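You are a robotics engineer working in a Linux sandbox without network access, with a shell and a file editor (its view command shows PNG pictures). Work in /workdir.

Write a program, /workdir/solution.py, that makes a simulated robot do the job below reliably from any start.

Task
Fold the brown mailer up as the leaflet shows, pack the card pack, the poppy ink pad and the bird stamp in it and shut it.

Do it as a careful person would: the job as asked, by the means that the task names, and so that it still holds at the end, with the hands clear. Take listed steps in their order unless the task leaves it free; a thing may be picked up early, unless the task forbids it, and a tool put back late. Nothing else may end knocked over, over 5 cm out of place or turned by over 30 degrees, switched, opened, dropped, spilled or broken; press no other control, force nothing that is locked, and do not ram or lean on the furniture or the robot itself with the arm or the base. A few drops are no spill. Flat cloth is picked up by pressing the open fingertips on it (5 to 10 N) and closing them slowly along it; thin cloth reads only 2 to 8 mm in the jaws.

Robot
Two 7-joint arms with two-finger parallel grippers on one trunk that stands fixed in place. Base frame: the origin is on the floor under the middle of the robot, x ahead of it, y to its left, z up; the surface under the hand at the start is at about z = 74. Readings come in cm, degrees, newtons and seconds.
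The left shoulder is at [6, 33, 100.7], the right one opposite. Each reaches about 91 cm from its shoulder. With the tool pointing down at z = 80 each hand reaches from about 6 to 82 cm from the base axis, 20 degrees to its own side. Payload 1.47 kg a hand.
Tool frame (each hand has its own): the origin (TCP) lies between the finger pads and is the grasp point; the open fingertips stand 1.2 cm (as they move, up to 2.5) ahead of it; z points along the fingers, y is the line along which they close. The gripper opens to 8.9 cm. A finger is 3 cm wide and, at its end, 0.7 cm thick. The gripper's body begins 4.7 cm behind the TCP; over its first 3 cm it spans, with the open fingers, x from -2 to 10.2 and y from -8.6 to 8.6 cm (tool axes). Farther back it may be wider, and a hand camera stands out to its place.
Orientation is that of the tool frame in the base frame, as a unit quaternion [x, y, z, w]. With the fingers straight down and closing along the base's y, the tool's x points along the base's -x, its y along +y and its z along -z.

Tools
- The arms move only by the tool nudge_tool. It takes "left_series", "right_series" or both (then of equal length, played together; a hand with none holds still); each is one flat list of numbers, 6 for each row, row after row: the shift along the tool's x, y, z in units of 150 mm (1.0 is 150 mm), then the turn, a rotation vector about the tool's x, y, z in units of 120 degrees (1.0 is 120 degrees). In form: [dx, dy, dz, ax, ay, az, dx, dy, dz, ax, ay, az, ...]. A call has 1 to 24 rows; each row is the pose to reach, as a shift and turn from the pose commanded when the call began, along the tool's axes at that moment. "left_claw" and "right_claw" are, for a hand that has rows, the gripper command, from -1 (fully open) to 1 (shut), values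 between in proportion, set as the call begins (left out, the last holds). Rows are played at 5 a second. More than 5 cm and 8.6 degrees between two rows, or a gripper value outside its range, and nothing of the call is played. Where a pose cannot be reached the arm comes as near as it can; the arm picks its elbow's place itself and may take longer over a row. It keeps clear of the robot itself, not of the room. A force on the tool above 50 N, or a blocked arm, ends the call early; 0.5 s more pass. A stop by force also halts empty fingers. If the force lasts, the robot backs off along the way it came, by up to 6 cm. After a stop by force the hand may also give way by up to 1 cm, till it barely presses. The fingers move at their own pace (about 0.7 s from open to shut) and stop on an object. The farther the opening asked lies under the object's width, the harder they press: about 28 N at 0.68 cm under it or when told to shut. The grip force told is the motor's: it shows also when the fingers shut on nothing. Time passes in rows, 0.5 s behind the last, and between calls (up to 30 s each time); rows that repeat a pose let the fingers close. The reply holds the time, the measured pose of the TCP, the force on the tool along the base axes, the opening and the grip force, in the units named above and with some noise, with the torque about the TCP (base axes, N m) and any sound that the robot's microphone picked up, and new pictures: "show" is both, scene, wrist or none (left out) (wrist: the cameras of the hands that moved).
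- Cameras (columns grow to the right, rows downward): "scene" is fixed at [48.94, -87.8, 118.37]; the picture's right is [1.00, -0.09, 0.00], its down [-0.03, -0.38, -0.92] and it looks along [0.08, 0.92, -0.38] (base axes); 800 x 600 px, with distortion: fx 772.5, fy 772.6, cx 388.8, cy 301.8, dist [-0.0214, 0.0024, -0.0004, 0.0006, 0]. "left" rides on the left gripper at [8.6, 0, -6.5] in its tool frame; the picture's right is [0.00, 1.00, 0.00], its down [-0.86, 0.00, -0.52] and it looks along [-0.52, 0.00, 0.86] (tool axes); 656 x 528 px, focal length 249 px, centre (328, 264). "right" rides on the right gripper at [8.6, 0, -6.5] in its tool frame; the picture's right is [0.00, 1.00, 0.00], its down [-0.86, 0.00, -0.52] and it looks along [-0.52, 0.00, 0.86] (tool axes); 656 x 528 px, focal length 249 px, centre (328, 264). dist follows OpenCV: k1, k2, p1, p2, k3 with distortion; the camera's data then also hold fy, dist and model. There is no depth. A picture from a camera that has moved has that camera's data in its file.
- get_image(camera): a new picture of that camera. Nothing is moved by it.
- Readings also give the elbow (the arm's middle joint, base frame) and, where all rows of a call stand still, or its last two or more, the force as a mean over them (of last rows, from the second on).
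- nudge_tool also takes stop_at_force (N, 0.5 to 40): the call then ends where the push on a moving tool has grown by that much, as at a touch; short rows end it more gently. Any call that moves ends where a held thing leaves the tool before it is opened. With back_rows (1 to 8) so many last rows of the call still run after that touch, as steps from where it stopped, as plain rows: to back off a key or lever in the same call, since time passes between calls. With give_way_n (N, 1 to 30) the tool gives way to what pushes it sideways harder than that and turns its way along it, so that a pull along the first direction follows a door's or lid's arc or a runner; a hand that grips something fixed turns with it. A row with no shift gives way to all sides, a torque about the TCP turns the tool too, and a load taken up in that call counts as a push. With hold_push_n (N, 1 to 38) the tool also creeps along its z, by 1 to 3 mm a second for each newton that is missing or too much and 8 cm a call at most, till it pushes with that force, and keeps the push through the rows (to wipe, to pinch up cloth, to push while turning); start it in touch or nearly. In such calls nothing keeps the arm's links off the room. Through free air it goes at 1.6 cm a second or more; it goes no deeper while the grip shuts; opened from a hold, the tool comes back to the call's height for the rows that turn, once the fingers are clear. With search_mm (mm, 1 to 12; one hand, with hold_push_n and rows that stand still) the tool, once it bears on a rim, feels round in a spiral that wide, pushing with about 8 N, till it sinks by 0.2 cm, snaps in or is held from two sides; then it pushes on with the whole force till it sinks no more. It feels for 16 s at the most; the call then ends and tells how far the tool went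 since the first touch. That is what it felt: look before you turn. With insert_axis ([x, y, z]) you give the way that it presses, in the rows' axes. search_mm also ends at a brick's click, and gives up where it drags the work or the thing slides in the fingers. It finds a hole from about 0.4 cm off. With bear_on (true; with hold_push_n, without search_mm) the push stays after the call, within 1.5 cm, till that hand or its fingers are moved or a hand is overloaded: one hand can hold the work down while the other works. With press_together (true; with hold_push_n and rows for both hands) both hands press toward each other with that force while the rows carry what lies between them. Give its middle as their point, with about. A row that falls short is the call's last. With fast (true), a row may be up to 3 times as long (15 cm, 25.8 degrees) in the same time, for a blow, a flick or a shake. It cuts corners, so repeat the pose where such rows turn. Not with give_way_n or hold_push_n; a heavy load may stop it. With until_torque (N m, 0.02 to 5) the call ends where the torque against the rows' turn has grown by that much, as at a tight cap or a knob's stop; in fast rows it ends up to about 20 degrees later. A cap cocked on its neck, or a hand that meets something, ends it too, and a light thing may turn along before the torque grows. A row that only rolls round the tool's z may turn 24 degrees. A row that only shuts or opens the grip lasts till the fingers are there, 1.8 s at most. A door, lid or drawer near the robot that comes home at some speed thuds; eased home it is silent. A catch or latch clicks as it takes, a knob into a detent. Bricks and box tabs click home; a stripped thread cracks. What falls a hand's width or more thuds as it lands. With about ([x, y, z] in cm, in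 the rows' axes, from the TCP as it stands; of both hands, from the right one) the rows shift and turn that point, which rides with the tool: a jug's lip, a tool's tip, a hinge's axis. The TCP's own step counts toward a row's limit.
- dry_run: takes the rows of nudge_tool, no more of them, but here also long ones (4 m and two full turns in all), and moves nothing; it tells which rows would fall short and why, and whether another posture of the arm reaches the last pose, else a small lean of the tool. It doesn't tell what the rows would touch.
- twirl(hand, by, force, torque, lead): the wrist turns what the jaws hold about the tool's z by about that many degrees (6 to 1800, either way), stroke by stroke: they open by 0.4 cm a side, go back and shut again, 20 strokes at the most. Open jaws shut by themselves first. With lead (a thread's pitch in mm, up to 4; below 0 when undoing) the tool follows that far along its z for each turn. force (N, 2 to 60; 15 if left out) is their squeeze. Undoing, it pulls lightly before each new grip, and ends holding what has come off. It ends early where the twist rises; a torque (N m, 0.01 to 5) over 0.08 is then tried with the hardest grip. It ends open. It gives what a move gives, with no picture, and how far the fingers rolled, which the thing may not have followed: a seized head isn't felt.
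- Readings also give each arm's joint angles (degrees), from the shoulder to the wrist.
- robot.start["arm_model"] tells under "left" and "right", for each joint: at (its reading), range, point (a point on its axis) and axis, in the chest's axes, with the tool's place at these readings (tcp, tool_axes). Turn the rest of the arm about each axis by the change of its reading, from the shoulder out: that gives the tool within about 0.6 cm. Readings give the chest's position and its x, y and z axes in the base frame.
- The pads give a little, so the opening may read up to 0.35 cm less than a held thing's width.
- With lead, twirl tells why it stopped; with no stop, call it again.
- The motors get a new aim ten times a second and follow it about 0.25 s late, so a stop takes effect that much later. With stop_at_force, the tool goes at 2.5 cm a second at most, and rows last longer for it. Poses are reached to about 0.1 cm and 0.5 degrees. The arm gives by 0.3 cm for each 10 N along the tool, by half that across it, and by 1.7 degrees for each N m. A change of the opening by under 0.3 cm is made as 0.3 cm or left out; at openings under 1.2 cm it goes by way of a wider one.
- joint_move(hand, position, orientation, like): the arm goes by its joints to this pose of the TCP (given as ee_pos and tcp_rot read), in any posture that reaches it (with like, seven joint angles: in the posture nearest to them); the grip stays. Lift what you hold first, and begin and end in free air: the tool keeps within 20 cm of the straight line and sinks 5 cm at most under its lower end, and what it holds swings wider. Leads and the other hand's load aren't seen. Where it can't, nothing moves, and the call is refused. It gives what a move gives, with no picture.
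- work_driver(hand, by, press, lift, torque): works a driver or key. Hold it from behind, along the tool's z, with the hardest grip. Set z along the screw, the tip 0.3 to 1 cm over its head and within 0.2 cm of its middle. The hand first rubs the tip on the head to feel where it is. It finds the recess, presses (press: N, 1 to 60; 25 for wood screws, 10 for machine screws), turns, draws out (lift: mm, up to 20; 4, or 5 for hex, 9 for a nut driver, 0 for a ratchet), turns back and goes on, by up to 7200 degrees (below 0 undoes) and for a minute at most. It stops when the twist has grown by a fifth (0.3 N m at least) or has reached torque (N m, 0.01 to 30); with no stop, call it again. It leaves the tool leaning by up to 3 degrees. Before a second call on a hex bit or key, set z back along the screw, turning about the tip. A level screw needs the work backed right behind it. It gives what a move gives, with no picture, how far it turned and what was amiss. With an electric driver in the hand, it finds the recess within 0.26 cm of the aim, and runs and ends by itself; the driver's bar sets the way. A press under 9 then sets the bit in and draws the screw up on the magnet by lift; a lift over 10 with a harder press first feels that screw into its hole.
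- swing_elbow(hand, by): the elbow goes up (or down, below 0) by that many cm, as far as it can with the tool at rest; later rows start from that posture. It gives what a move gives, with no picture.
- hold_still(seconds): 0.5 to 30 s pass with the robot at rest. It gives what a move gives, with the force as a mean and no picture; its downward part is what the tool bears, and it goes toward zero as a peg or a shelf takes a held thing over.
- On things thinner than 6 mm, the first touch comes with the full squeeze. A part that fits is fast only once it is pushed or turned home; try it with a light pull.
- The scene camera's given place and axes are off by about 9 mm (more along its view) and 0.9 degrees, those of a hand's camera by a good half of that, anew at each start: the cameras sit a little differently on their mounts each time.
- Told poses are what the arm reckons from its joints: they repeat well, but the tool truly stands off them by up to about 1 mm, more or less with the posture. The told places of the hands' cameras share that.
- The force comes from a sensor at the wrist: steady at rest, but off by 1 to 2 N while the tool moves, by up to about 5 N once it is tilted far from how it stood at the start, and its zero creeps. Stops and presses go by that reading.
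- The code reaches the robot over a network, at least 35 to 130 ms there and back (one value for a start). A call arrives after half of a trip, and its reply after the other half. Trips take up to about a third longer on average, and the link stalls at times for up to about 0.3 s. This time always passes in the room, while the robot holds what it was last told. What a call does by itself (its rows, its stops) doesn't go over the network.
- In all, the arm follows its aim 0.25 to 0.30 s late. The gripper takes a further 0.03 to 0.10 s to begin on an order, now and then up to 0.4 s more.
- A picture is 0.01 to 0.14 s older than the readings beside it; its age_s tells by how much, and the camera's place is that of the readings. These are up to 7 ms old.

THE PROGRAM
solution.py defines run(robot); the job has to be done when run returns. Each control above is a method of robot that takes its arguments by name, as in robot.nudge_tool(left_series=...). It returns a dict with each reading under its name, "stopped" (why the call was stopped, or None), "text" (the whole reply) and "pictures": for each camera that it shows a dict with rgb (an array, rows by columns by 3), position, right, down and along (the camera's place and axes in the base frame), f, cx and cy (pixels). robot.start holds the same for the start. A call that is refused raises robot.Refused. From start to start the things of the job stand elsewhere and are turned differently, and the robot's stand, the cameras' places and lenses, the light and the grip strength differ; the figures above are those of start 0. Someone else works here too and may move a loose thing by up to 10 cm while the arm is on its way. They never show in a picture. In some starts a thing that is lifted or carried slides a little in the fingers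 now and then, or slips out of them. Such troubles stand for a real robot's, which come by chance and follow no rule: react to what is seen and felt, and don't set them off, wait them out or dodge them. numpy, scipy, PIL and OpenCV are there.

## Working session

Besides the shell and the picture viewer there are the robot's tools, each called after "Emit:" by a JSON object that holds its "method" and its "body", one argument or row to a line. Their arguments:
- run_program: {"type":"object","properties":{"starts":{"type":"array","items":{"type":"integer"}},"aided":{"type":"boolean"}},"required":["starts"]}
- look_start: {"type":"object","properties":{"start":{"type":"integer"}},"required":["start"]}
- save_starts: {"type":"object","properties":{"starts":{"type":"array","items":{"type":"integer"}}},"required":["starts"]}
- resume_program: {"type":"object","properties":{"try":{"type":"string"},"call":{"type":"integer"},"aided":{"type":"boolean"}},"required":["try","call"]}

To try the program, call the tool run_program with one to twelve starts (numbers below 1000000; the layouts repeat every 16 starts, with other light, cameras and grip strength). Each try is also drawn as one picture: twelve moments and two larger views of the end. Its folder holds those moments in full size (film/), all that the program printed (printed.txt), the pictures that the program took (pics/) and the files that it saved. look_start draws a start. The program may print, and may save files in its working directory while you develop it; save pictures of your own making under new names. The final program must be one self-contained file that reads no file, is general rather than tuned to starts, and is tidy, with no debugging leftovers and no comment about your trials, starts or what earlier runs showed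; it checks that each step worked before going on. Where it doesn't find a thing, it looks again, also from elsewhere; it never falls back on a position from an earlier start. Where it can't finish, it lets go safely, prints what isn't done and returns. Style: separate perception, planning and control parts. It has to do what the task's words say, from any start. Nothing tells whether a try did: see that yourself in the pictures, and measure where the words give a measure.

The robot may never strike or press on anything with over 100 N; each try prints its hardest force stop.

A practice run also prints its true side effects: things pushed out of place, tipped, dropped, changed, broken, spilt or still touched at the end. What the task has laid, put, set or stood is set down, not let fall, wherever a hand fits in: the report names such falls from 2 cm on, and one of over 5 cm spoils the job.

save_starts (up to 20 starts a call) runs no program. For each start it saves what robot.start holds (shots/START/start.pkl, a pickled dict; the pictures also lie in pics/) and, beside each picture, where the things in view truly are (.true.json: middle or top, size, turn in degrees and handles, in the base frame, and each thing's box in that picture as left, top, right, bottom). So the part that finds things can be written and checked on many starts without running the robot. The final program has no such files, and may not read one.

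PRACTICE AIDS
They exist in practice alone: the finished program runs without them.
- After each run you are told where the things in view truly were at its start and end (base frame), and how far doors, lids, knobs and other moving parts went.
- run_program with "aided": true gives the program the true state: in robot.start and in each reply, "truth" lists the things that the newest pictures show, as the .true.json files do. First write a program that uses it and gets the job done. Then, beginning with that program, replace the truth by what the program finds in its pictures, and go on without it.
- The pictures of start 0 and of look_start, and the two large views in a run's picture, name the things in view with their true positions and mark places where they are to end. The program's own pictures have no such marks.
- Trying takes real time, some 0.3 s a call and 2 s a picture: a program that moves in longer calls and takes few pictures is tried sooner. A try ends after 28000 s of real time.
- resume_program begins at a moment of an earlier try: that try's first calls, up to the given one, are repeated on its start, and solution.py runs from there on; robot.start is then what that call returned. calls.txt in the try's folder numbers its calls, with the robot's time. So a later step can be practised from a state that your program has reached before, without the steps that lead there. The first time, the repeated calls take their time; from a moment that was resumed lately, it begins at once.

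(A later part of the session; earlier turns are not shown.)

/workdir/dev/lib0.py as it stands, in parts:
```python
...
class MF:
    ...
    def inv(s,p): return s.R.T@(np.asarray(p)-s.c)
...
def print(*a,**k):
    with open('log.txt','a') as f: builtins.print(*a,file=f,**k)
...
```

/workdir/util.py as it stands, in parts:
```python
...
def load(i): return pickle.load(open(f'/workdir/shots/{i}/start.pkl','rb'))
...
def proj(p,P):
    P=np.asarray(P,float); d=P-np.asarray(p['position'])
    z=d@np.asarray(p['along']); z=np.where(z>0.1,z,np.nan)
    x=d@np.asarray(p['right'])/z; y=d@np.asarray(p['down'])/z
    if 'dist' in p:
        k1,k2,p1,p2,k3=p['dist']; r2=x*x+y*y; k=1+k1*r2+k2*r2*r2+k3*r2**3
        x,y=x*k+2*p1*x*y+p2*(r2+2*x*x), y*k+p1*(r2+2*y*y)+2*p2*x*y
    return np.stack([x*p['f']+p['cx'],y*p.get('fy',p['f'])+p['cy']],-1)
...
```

View /workdir/v/maps.png

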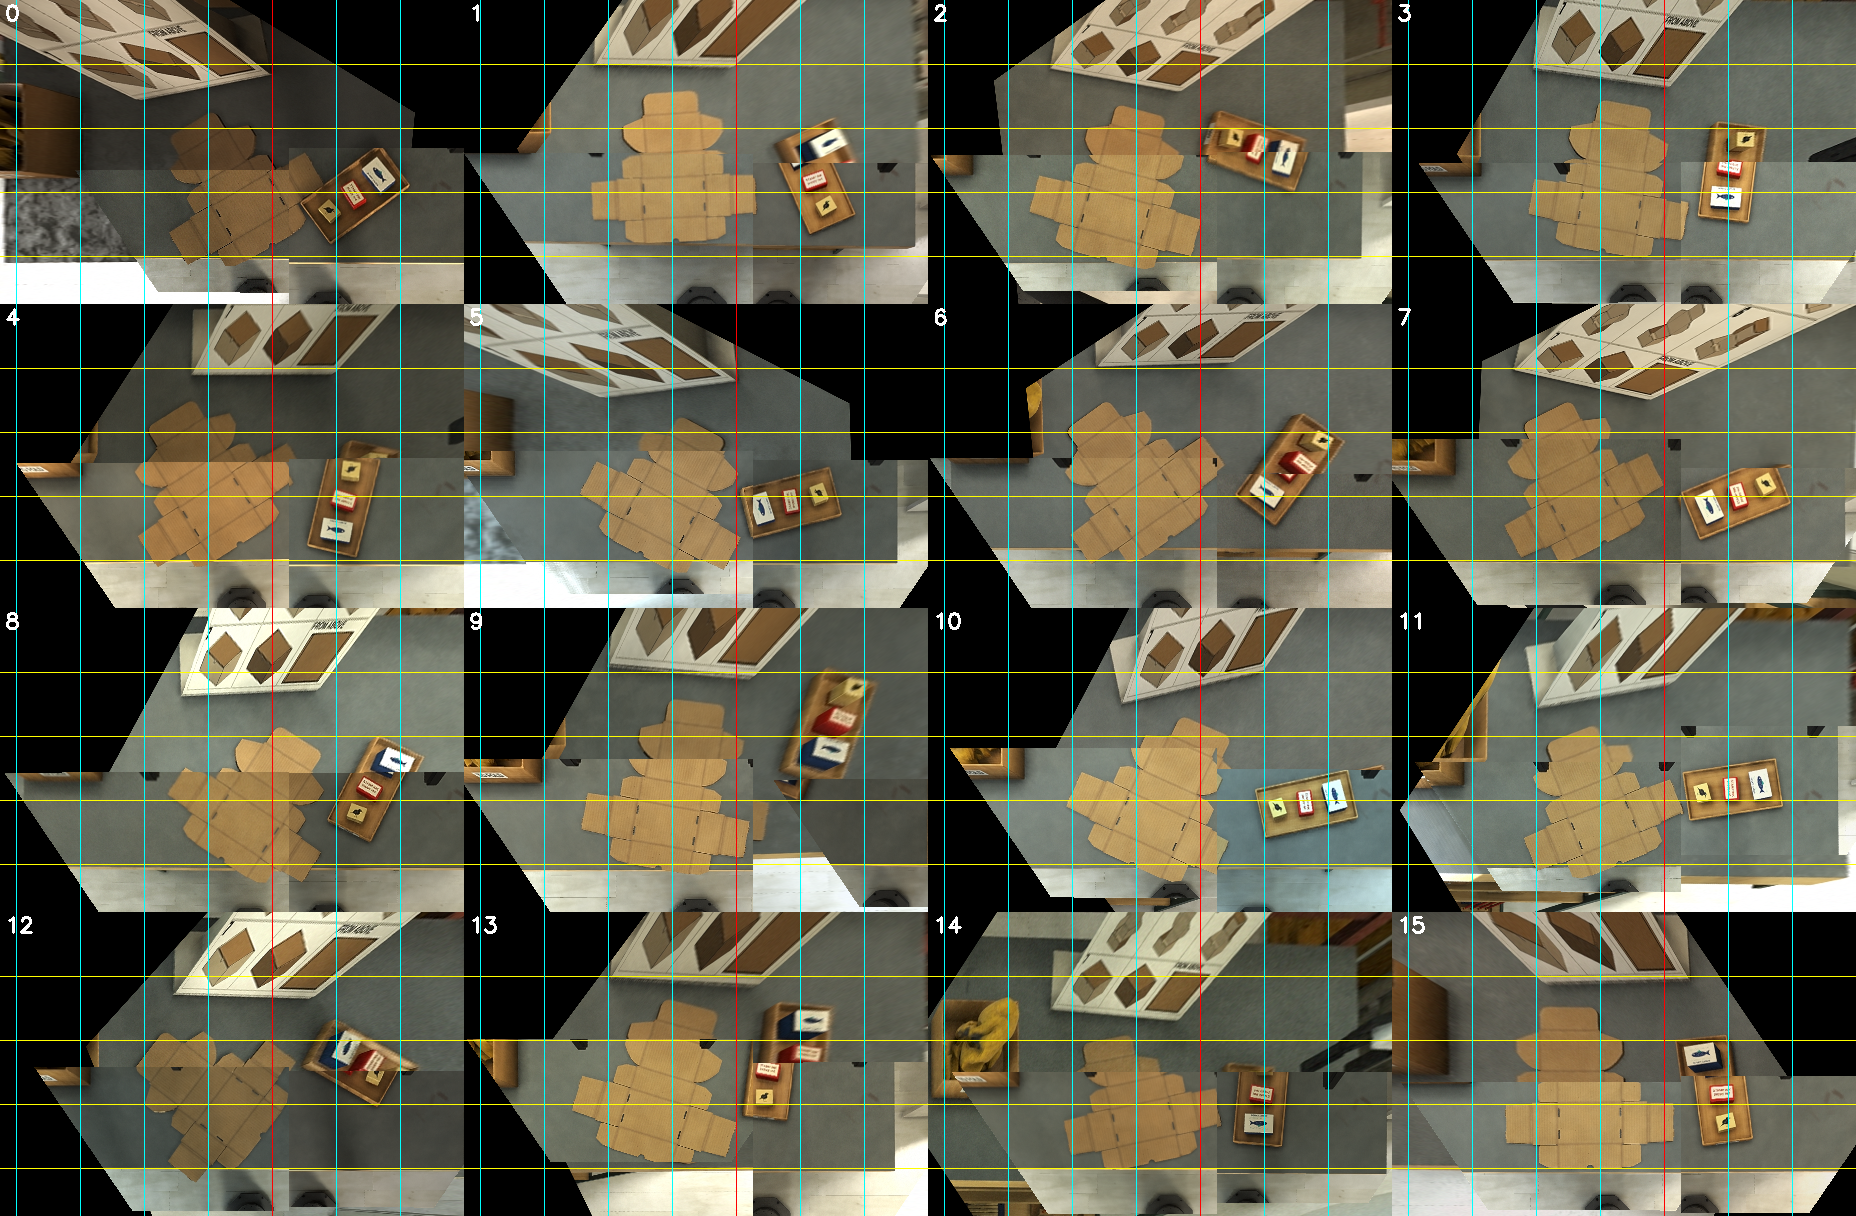

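```bash
cd /workdir; cat > dev/kin.py <<'E'
import numpy as np, pickle
from scipy.spatial.transform import Rotation as Rot
S0=pickle.load(open('/workdir/shots/0/start.pkl','rb'))
CH=np.array([0,0,100.71])
def rv(a,t):
    a=np.asarray(a)/np.linalg.norm(a); K=np.array([[0,-a[2],a[1]],[a[2],0,-a[0]],[-a[1],a[0],0]]); return np.eye(3)+np.sin(t)*K+(1-np.cos(t))*K@K
class Kin:
    def __init__(s,h):
        m=S0['arm_model'][h]; s.h=h; s.at=np.array(m['at']); s.rng=np.array(m['range']); s.pt=np.array(m['point'])+CH; s.ax=np.array(m['axis'])
        s.tcp=np.array(m['tcp'])+CH; s.R=np.array(m['tool_axes']).T
        u,_,v=np.linalg.svd(s.R); s.R=u@v
    def fk(s,q):
        R=np.eye(3); t=np.zeros(3); P=[];A=[]
        for i in range(7):
            P.append(R@s.pt[i]+t); A.append(R@s.ax[i])
            Ri=rv(s.ax[i],np.radians(q[i]-s.at[i])); t=R@(s.pt[i]-Ri@s.pt[i])+t; R=R@Ri
        return R@s.tcp+t,R@s.R,np.array(P),np.array(A)
    def ik(s,p,R,q,it=80,pull=None):
        q=np.array(q,float)
        for k in range(it):
            pp,RR,P,A=s.fk(q)
            e=np.r_[p-pp,25*Rot.from_matrix(R@RR.T).as_rotvec()]
            if np.linalg.norm(e)<0.01 and (pull is None or k>25): return q,True
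            J=np.vstack([np.cross(A,pp-P).T,25*A.T])
            Ji=J.T@np.linalg.inv(J@J.T+np.eye(6)*1.0)
            n=np.linalg.norm(e); dq=np.degrees(Ji@(e*min(1,10/max(n,1e-9))))
            if pull is not None and k<25: dq+=(np.eye(7)-np.linalg.pinv(J)@J)@(np.asarray(pull)-q)*0.3
            q=np.clip(q+dq,s.rng[:,0],s.rng[:,1])
        return q,False
    def caps(s,q):
        p,R,P,A=s.fk(q)
        f=P[4]-A[4]*np.sign((P[4]-P[3])@A[4])*34.25
        w=P[6]-R[:,2]*9.7
        fd=(P[4]-f)/34.25
        return [(P[0]-[0,0,26],P[0],6.0),(P[1],P[2],5.0),(P[3],P[3],6.0),(P[3],f+fd*9,4.8),(f+fd*9,P[4],4.5),(P[4],w,4.7),(w,P[6],4.3)]
KIN={h:Kin(h) for h in ('left','right')}
def hand_boxes(w):
    """convex pieces (vertex lists) in tool frame for opening w"""
    sy=(w/2+2.6-3.5)/5.5; zj=-15+5.91+5.5*np.sqrt(1-sy*sy); yj=w/2+2.6; zt=zj+6.1; y=w/2
    out=[]
    def prism(yz,hx): return np.array([[x,a,b] for x in (-hx,hx) for a,b in yz])
    for s in (-1,1):
        out.append(prism([(s*y,zt),(s*(y+.7),zt),(s*(y+1.3),zt-3.8),(s*y,zt-3.8)],1.5))
        out.append(prism([(s*(y+.3),zt-3.8),(s*(y+1.6),zt-3.6),(s*(yj+1.0),zj+.4),(s*(yj+.8),zj-.8),(s*(y+.4),zt-5.2)],1.4))
        out.append(prism([(s*(yj+1.0),zj),(s*(yj+1.4),zj-1.5),(s*4.5,-9.6),(s*2,-7.5),(s*(y+.4),zt-4.6)],1.0))
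    out.append(np.array([[x*a,yy*b,z] for a,b,z in ((2,4.9,-4.7),(2,4.9,-7.7),(3.2,5.3,-10),(3.75,4.5,-13),(3.75,3.75,-15)) for x in (-1,1) for yy in (-1,1)]))
    out.append(np.array([[x,yy,z] for x in (-2.5,-4.7) for yy in (-1.5,1.5) for z in (-8,-12.3)]))
    al=np.array([-.52,0,.86]); dn=np.array([-.86,0,-.52]); c=np.array([8.6,0,-6.5])
    out.append(np.array([c+a*al+d*dn+[0,yy,0] for a in (-2.8,0) for d in (-1.5,1.5) for yy in (-1.6,1.6)]))
    out.append(np.array([np.array(e)+d*np.array([.6,0,-.6])+[0,yy,0] for e in ((9.3,0,-8),(3,0,-14)) for d in (-.7,.7) for yy in (-.7,.7)]))
    return out
E
python3 - <<'E'
import sys; sys.path.insert(0,'dev')
from kin import *; from util import *
outs=[]
for i,box in ((15,(170,0,450,250)),(8,(490,0,770,250)),(3,(480,0,760,250))):
    s=load(i); p=s['pictures']['scene']; im=cv2.resize(p['rgb'],None,fx=2.2,fy=2.2,interpolation=cv2.INTER_CUBIC)
    for h in ('left','right'):
        P=np.array(s[h+'_ee_pos']); R=Rot.from_quat(s[h+'_tcp_rot']).as_matrix()
        print(np.round(KIN[h].fk(s[h+'_joint angles'])[0]-P,2))
        for V in hand_boxes(8.9):
            uv=((proj(p,V@R.T+P)+.5)*2.2).astype(np.int32); cv2.polylines(im,[cv2.convexHull(uv)],True,(0,255,0),1)
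    b=[int(v*2.2) for v in box]; outs.append(im[b[1]:b[1]+550,b[0]:b[0]+600])
Image.fromarray(np.hstack(outs)).save('v/a.png')
E
```

```text
[0.03 0.   0.07]
[0.01 0.02 0.05]
[0.01 0.02 0.  ]
[-0.01  0.03  0.01]
[-0.    0.05 -0.03]
[-0.01  0.01  0.04]
```

View /workdir/v/a.png

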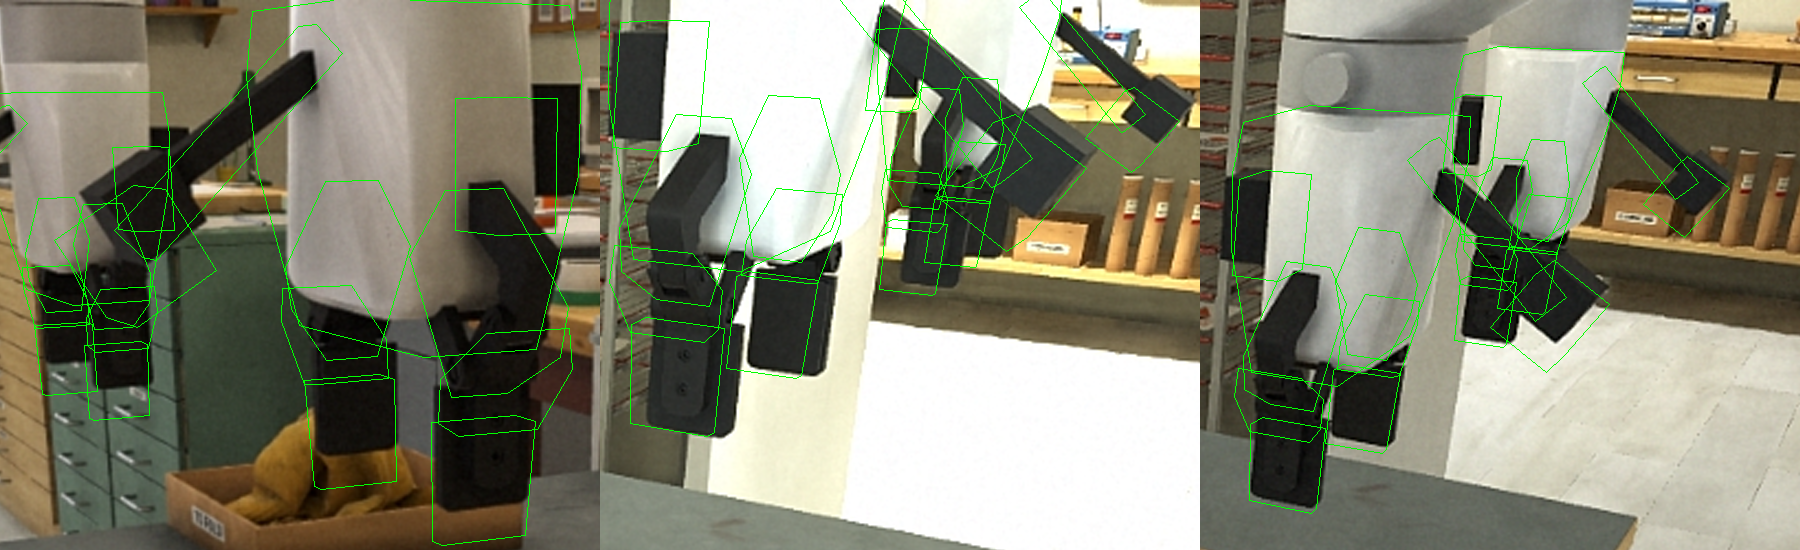

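```bash
cd /workdir; ls; cat dev/lib0.py; ls dev; cat mk.sh lg.sh
```

```text
__pycache__
dev
lg.sh
mk.sh
pics
runs
shots
solution.py
start0
util.py
v
import numpy as np, cv2, time, pickle
from scipy.spatial.transform import Rotation as Rot

def unit(v):
    v=np.asarray(v,float); return v/np.linalg.norm(v)
def rot(axis,deg): return Rot.from_rotvec(unit(axis)*np.radians(deg)).as_matrix()
def frame(z,x):
    z=unit(z); x=np.asarray(x,float); x=unit(x-z*(x@z)); return np.stack([x,np.cross(z,x),z],1)
DOWN=frame([0,0,-1],[-1,0,0])
def ang(A,B): return np.degrees(Rot.from_matrix(A.T@B).magnitude())

class Bot:
    def __init__(s,robot):
        s.r=robot; s.last=robot.start; s.cmd={}; s.truth={}; s.n=0
        for h in ('left','right'): s.sync(h)
        s.note(robot.start)
    def note(s,rep):
        s.last=rep
        t=rep.get('truth')
        if t:
            if isinstance(t,dict): t=t.get('things',t)
            for x in t: s.truth[x['name'].replace('brown mailer ','')]=x
        return rep
    def pose(s,h): return np.array(s.last[h+'_ee_pos'],float),Rot.from_quat(s.last[h+'_tcp_rot']).as_matrix()
    def force(s,h): return np.array(s.last[h+'_ft_force'],float)
    def sync(s,h): s.cmd[h]=s.pose(h)
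    def rows(s,h,poses):
        p0,R0=s.cmd[h]; out=[]
        for p,R in poses:
            out+=list(R0.T@(np.asarray(p)-p0)/15)+list(np.degrees(Rot.from_matrix(R0.T@R).as_rotvec())/120)
        return [float(v) for v in out]
    def play(s,left=None,right=None,**kw):
        ser={h:list(v) for h,v in (('left',left),('right',right)) if v}
        n=max(len(v) for v in ser.values())
        for v in ser.values(): v+= [v[-1]]*(n-len(v))
        show=kw.pop('show',None)
        for i in range(0,n,24):
            a=dict(kw)
            for h,v in ser.items(): a[h+'_series']=s.rows(h,v[i:i+24])
            if show and i+24>=n: a['show']=show
            rep=s.note(s.r.nudge_tool(**a))
            if rep['stopped']:
                print('  stopped:',rep['stopped'][:110])
                for h in ser: s.sync(h)
                return rep
            for h,v in ser.items():
                s.cmd[h]=(np.asarray(v[i:i+24][-1][0],float),v[i:i+24][-1][1])
                for k in rep:
                    if k.startswith(h+' hand'):
                        print('  SHORT',k[:25],rep[k])
                        if np.linalg.norm(s.pose(h)[0]-s.cmd[h][0])>0.3 or ang(s.pose(h)[1],s.cmd[h][1])>1.5: s.sync(h)
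        return rep
    def line(s,h,*way,step=4.5,turn=8):
        p0,R0=s.cmd[h]; out=[]
        for p,R in way:
            p=p0 if p is None else np.asarray(p,float); R=R0 if R is None else R
            rv=Rot.from_matrix(R0.T@R).as_rotvec()
            n=max(1,int(np.ceil(max(np.linalg.norm(p-p0)/step,np.degrees(np.linalg.norm(rv))/turn))))
            out+=[(p0+(p-p0)*k/n,R0@Rot.from_rotvec(rv*k/n).as_matrix()) for k in range(1,n+1)]
            p0,R0=p,R
        return out
    def go(s,h,*way,step=4.5,turn=8,claw=None,**kw):
        if claw is not None: kw[h+'_claw']=claw
        return s.play(**{h:s.line(h,*way,step=step,turn=turn)},**kw)
    def rel(s,h,d,**kw): return s.go(h,(s.cmd[h][0]+np.asarray(d,float),None),**kw)
    def pic(s,cam):
        rep=s.r.get_image(camera=cam); s.note({**s.last,**rep}); return rep['pictures'][cam]
    def st(s,tag=''):
        o=f"{tag} t={s.last['t']}"
        for h in ('left','right'):
            p,R=s.pose(h)
            o+=f" | {h[0]} p={np.round(p,2)} err={np.round(p-s.cmd[h][0],2)} {ang(R,s.cmd[h][1]):.1f} F={s.last[h+'_ft_force']} w={s.last[h+'_width']}"
        print(o)
    def hinges(s):
        print('   ',{k:v['now'] for k,v in s.truth.items() if 'now' in v},[s.truth['brown mailer'][k] for k in ('centre','yaw','tilt')] if 'brown mailer' in s.truth else '')

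class MF:
    def __init__(s,b):
        m=b.truth['brown mailer']; s.c=np.array([m['centre'][0],m['centre'][1],74.0]); s.R=rot([0,0,1],m['yaw'])
    def P(s,*p): return s.c+s.R@np.array(p,float)
    def V(s,*v): return s.R@np.array(v,float)
    def inv(s,p): return s.R.T@(np.asarray(p)-s.c)
    def pose(s,p,z=(0,0,-1),x=(0,-1,0),off=(0,0,2.5)):
        R=s.R@frame(z,x); return s.P(*p)-R@np.array(off,float),R
def sd(a): return np.sin(np.radians(a))
def cd(a): return np.cos(np.radians(a))
def hs(b,*names):
    return ' '.join(f"{n}={b.truth[n]['now']}" for n in names if n in b.truth)
import builtins
def print(*a,**k):
    with open('log.txt','a') as f: builtins.print(*a,file=f,**k)
def r1(v): return '['+' '.join(f'{x:.1f}' for x in v)+']'
def r2(v): return '['+' '.join(f'{x:.2f}' for x in v)+']'
e1.py
e2.py
e3.py
kin.py
lib0.py
#!/bin/bash
cd /workdir; cat "$@" > solution.py; python3 -m py_compile solution.py
#!/bin/bash
cd /workdir; date; d=$(ls -d runs/* | tail -1); echo $d; find $d -name 'log.txt' -exec cat {} \; | cut -c1-${1:-260}; grep -A12 Traceback $d/printed.txt
```

```bash
cd /workdir; cat dev/kin.py; cat util.py; ls v | head -80; ls tries 2>/dev/null | head -30
```

```text
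import numpy as np, pickle
from scipy.spatial.transform import Rotation as Rot
S0=pickle.load(open('/workdir/shots/0/start.pkl','rb'))
CH=np.array([0,0,100.71])
def rv(a,t):
    a=np.asarray(a)/np.linalg.norm(a); K=np.array([[0,-a[2],a[1]],[a[2],0,-a[0]],[-a[1],a[0],0]]); return np.eye(3)+np.sin(t)*K+(1-np.cos(t))*K@K
class Kin:
    def __init__(s,h):
        m=S0['arm_model'][h]; s.h=h; s.at=np.array(m['at']); s.rng=np.array(m['range']); s.pt=np.array(m['point'])+CH; s.ax=np.array(m['axis'])
        s.tcp=np.array(m['tcp'])+CH; s.R=np.array(m['tool_axes']).T
        u,_,v=np.linalg.svd(s.R); s.R=u@v
    def fk(s,q):
        R=np.eye(3); t=np.zeros(3); P=[];A=[]
        for i in range(7):
            P.append(R@s.pt[i]+t); A.append(R@s.ax[i])
            Ri=rv(s.ax[i],np.radians(q[i]-s.at[i])); t=R@(s.pt[i]-Ri@s.pt[i])+t; R=R@Ri
        return R@s.tcp+t,R@s.R,np.array(P),np.array(A)
    def ik(s,p,R,q,it=80,pull=None):
        q=np.array(q,float)
        for k in range(it):
            pp,RR,P,A=s.fk(q)
            e=np.r_[p-pp,25*Rot.from_matrix(R@RR.T).as_rotvec()]
            if np.linalg.norm(e)<0.01 and (pull is None or k>25): return q,True
            J=np.vstack([np.cross(A,pp-P).T,25*A.T])
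            Ji=J.T@np.linalg.inv(J@J.T+np.eye(6)*1.0)
            n=np.linalg.norm(e); dq=np.degrees(Ji@(e*min(1,10/max(n,1e-9))))
            if pull is not None and k<25: dq+=(np.eye(7)-np.linalg.pinv(J)@J)@(np.asarray(pull)-q)*0.3
            q=np.clip(q+dq,s.rng[:,0],s.rng[:,1])
        return q,False
    def caps(s,q):
        p,R,P,A=s.fk(q)
        f=P[4]-A[4]*np.sign((P[4]-P[3])@A[4])*34.25
        w=P[6]-R[:,2]*9.7
        fd=(P[4]-f)/34.25
        return [(P[0]-[0,0,26],P[0],6.0),(P[1],P[2],5.0),(P[3],P[3],6.0),(P[3],f+fd*9,4.8),(f+fd*9,P[4],4.5),(P[4],w,4.7),(w,P[6],4.3)]
KIN={h:Kin(h) for h in ('left','right')}
def hand_boxes(w):
    """convex pieces (vertex lists) in tool frame for opening w"""
    sy=(w/2+2.6-3.5)/5.5; zj=-15+5.91+5.5*np.sqrt(1-sy*sy); yj=w/2+2.6; zt=zj+6.1; y=w/2
    out=[]
    def prism(yz,hx): return np.array([[x,a,b] for x in (-hx,hx) for a,b in yz])
    for s in (-1,1):
        out.append(prism([(s*y,zt),(s*(y+.7),zt),(s*(y+1.3),zt-3.8),(s*y,zt-3.8)],1.5))
        out.append(prism([(s*(y+.3),zt-3.8),(s*(y+1.6),zt-3.6),(s*(yj+1.0),zj+.4),(s*(yj+.8),zj-.8),(s*(y+.4),zt-5.2)],1.4))
        out.append(prism([(s*(yj+1.0),zj),(s*(yj+1.4),zj-1.5),(s*4.5,-9.6),(s*2,-7.5),(s*(y+.4),zt-4.6)],1.0))
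    out.append(np.array([[x*a,yy*b,z] for a,b,z in ((2,4.9,-4.7),(2,4.9,-7.7),(3.2,5.3,-10),(3.75,4.5,-13),(3.75,3.75,-15)) for x in (-1,1) for yy in (-1,1)]))
    out.append(np.array([[x,yy,z] for x in (-2.5,-4.7) for yy in (-1.5,1.5) for z in (-8,-12.3)]))
    al=np.array([-.52,0,.86]); dn=np.array([-.86,0,-.52]); c=np.array([8.6,0,-6.5])
    out.append(np.array([c+a*al+d*dn+[0,yy,0] for a in (-2.8,0) for d in (-1.5,1.5) for yy in (-1.6,1.6)]))
    out.append(np.array([np.array(e)+d*np.array([.6,0,-.6])+[0,yy,0] for e in ((9.3,0,-8),(3,0,-14)) for d in (-.7,.7) for yy in (-.7,.7)]))
    return out
import pickle, json, numpy as np, cv2
from PIL import Image
def load(i): return pickle.load(open(f'/workdir/shots/{i}/start.pkl','rb'))
def truth(i):
    th={}
    for c in ['scene','left','right']:
        for t in json.load(open(f'/workdir/shots/{i}/pics/000_{c}.true.json'))['things']:
            th[t['name']]=t
    return th
def proj(p,P):
    P=np.asarray(P,float); d=P-np.asarray(p['position'])
    z=d@np.asarray(p['along']); z=np.where(z>0.1,z,np.nan)
    x=d@np.asarray(p['right'])/z; y=d@np.asarray(p['down'])/z
    if 'dist' in p:
        k1,k2,p1,p2,k3=p['dist']; r2=x*x+y*y; k=1+k1*r2+k2*r2*r2+k3*r2**3
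        x,y=x*k+2*p1*x*y+p2*(r2+2*x*x), y*k+p1*(r2+2*y*y)+2*p2*x*y
    return np.stack([x*p['f']+p['cx'],y*p.get('fy',p['f'])+p['cy']],-1)
def ortho(p,org,ex,ey,xr,yr,res):
    xs=np.arange(xr[0],xr[1],1/res); ys=np.arange(yr[1],yr[0],-1/res)
    X,Y=np.meshgrid(xs,ys)
    P=np.asarray(org)+X[...,None]*np.asarray(ex)+Y[...,None]*np.asarray(ey)
    uv=np.nan_to_num(proj(p,P),nan=-100).astype(np.float32)
    return cv2.remap(p['rgb'],uv[...,0],uv[...,1],cv2.INTER_CUBIC)
a.png
b.png
blank0.png
blank0l.png
leaflet0.png
leaflet4.png
maps.png
ortho.png
scenes0.png
scenes1.png
```

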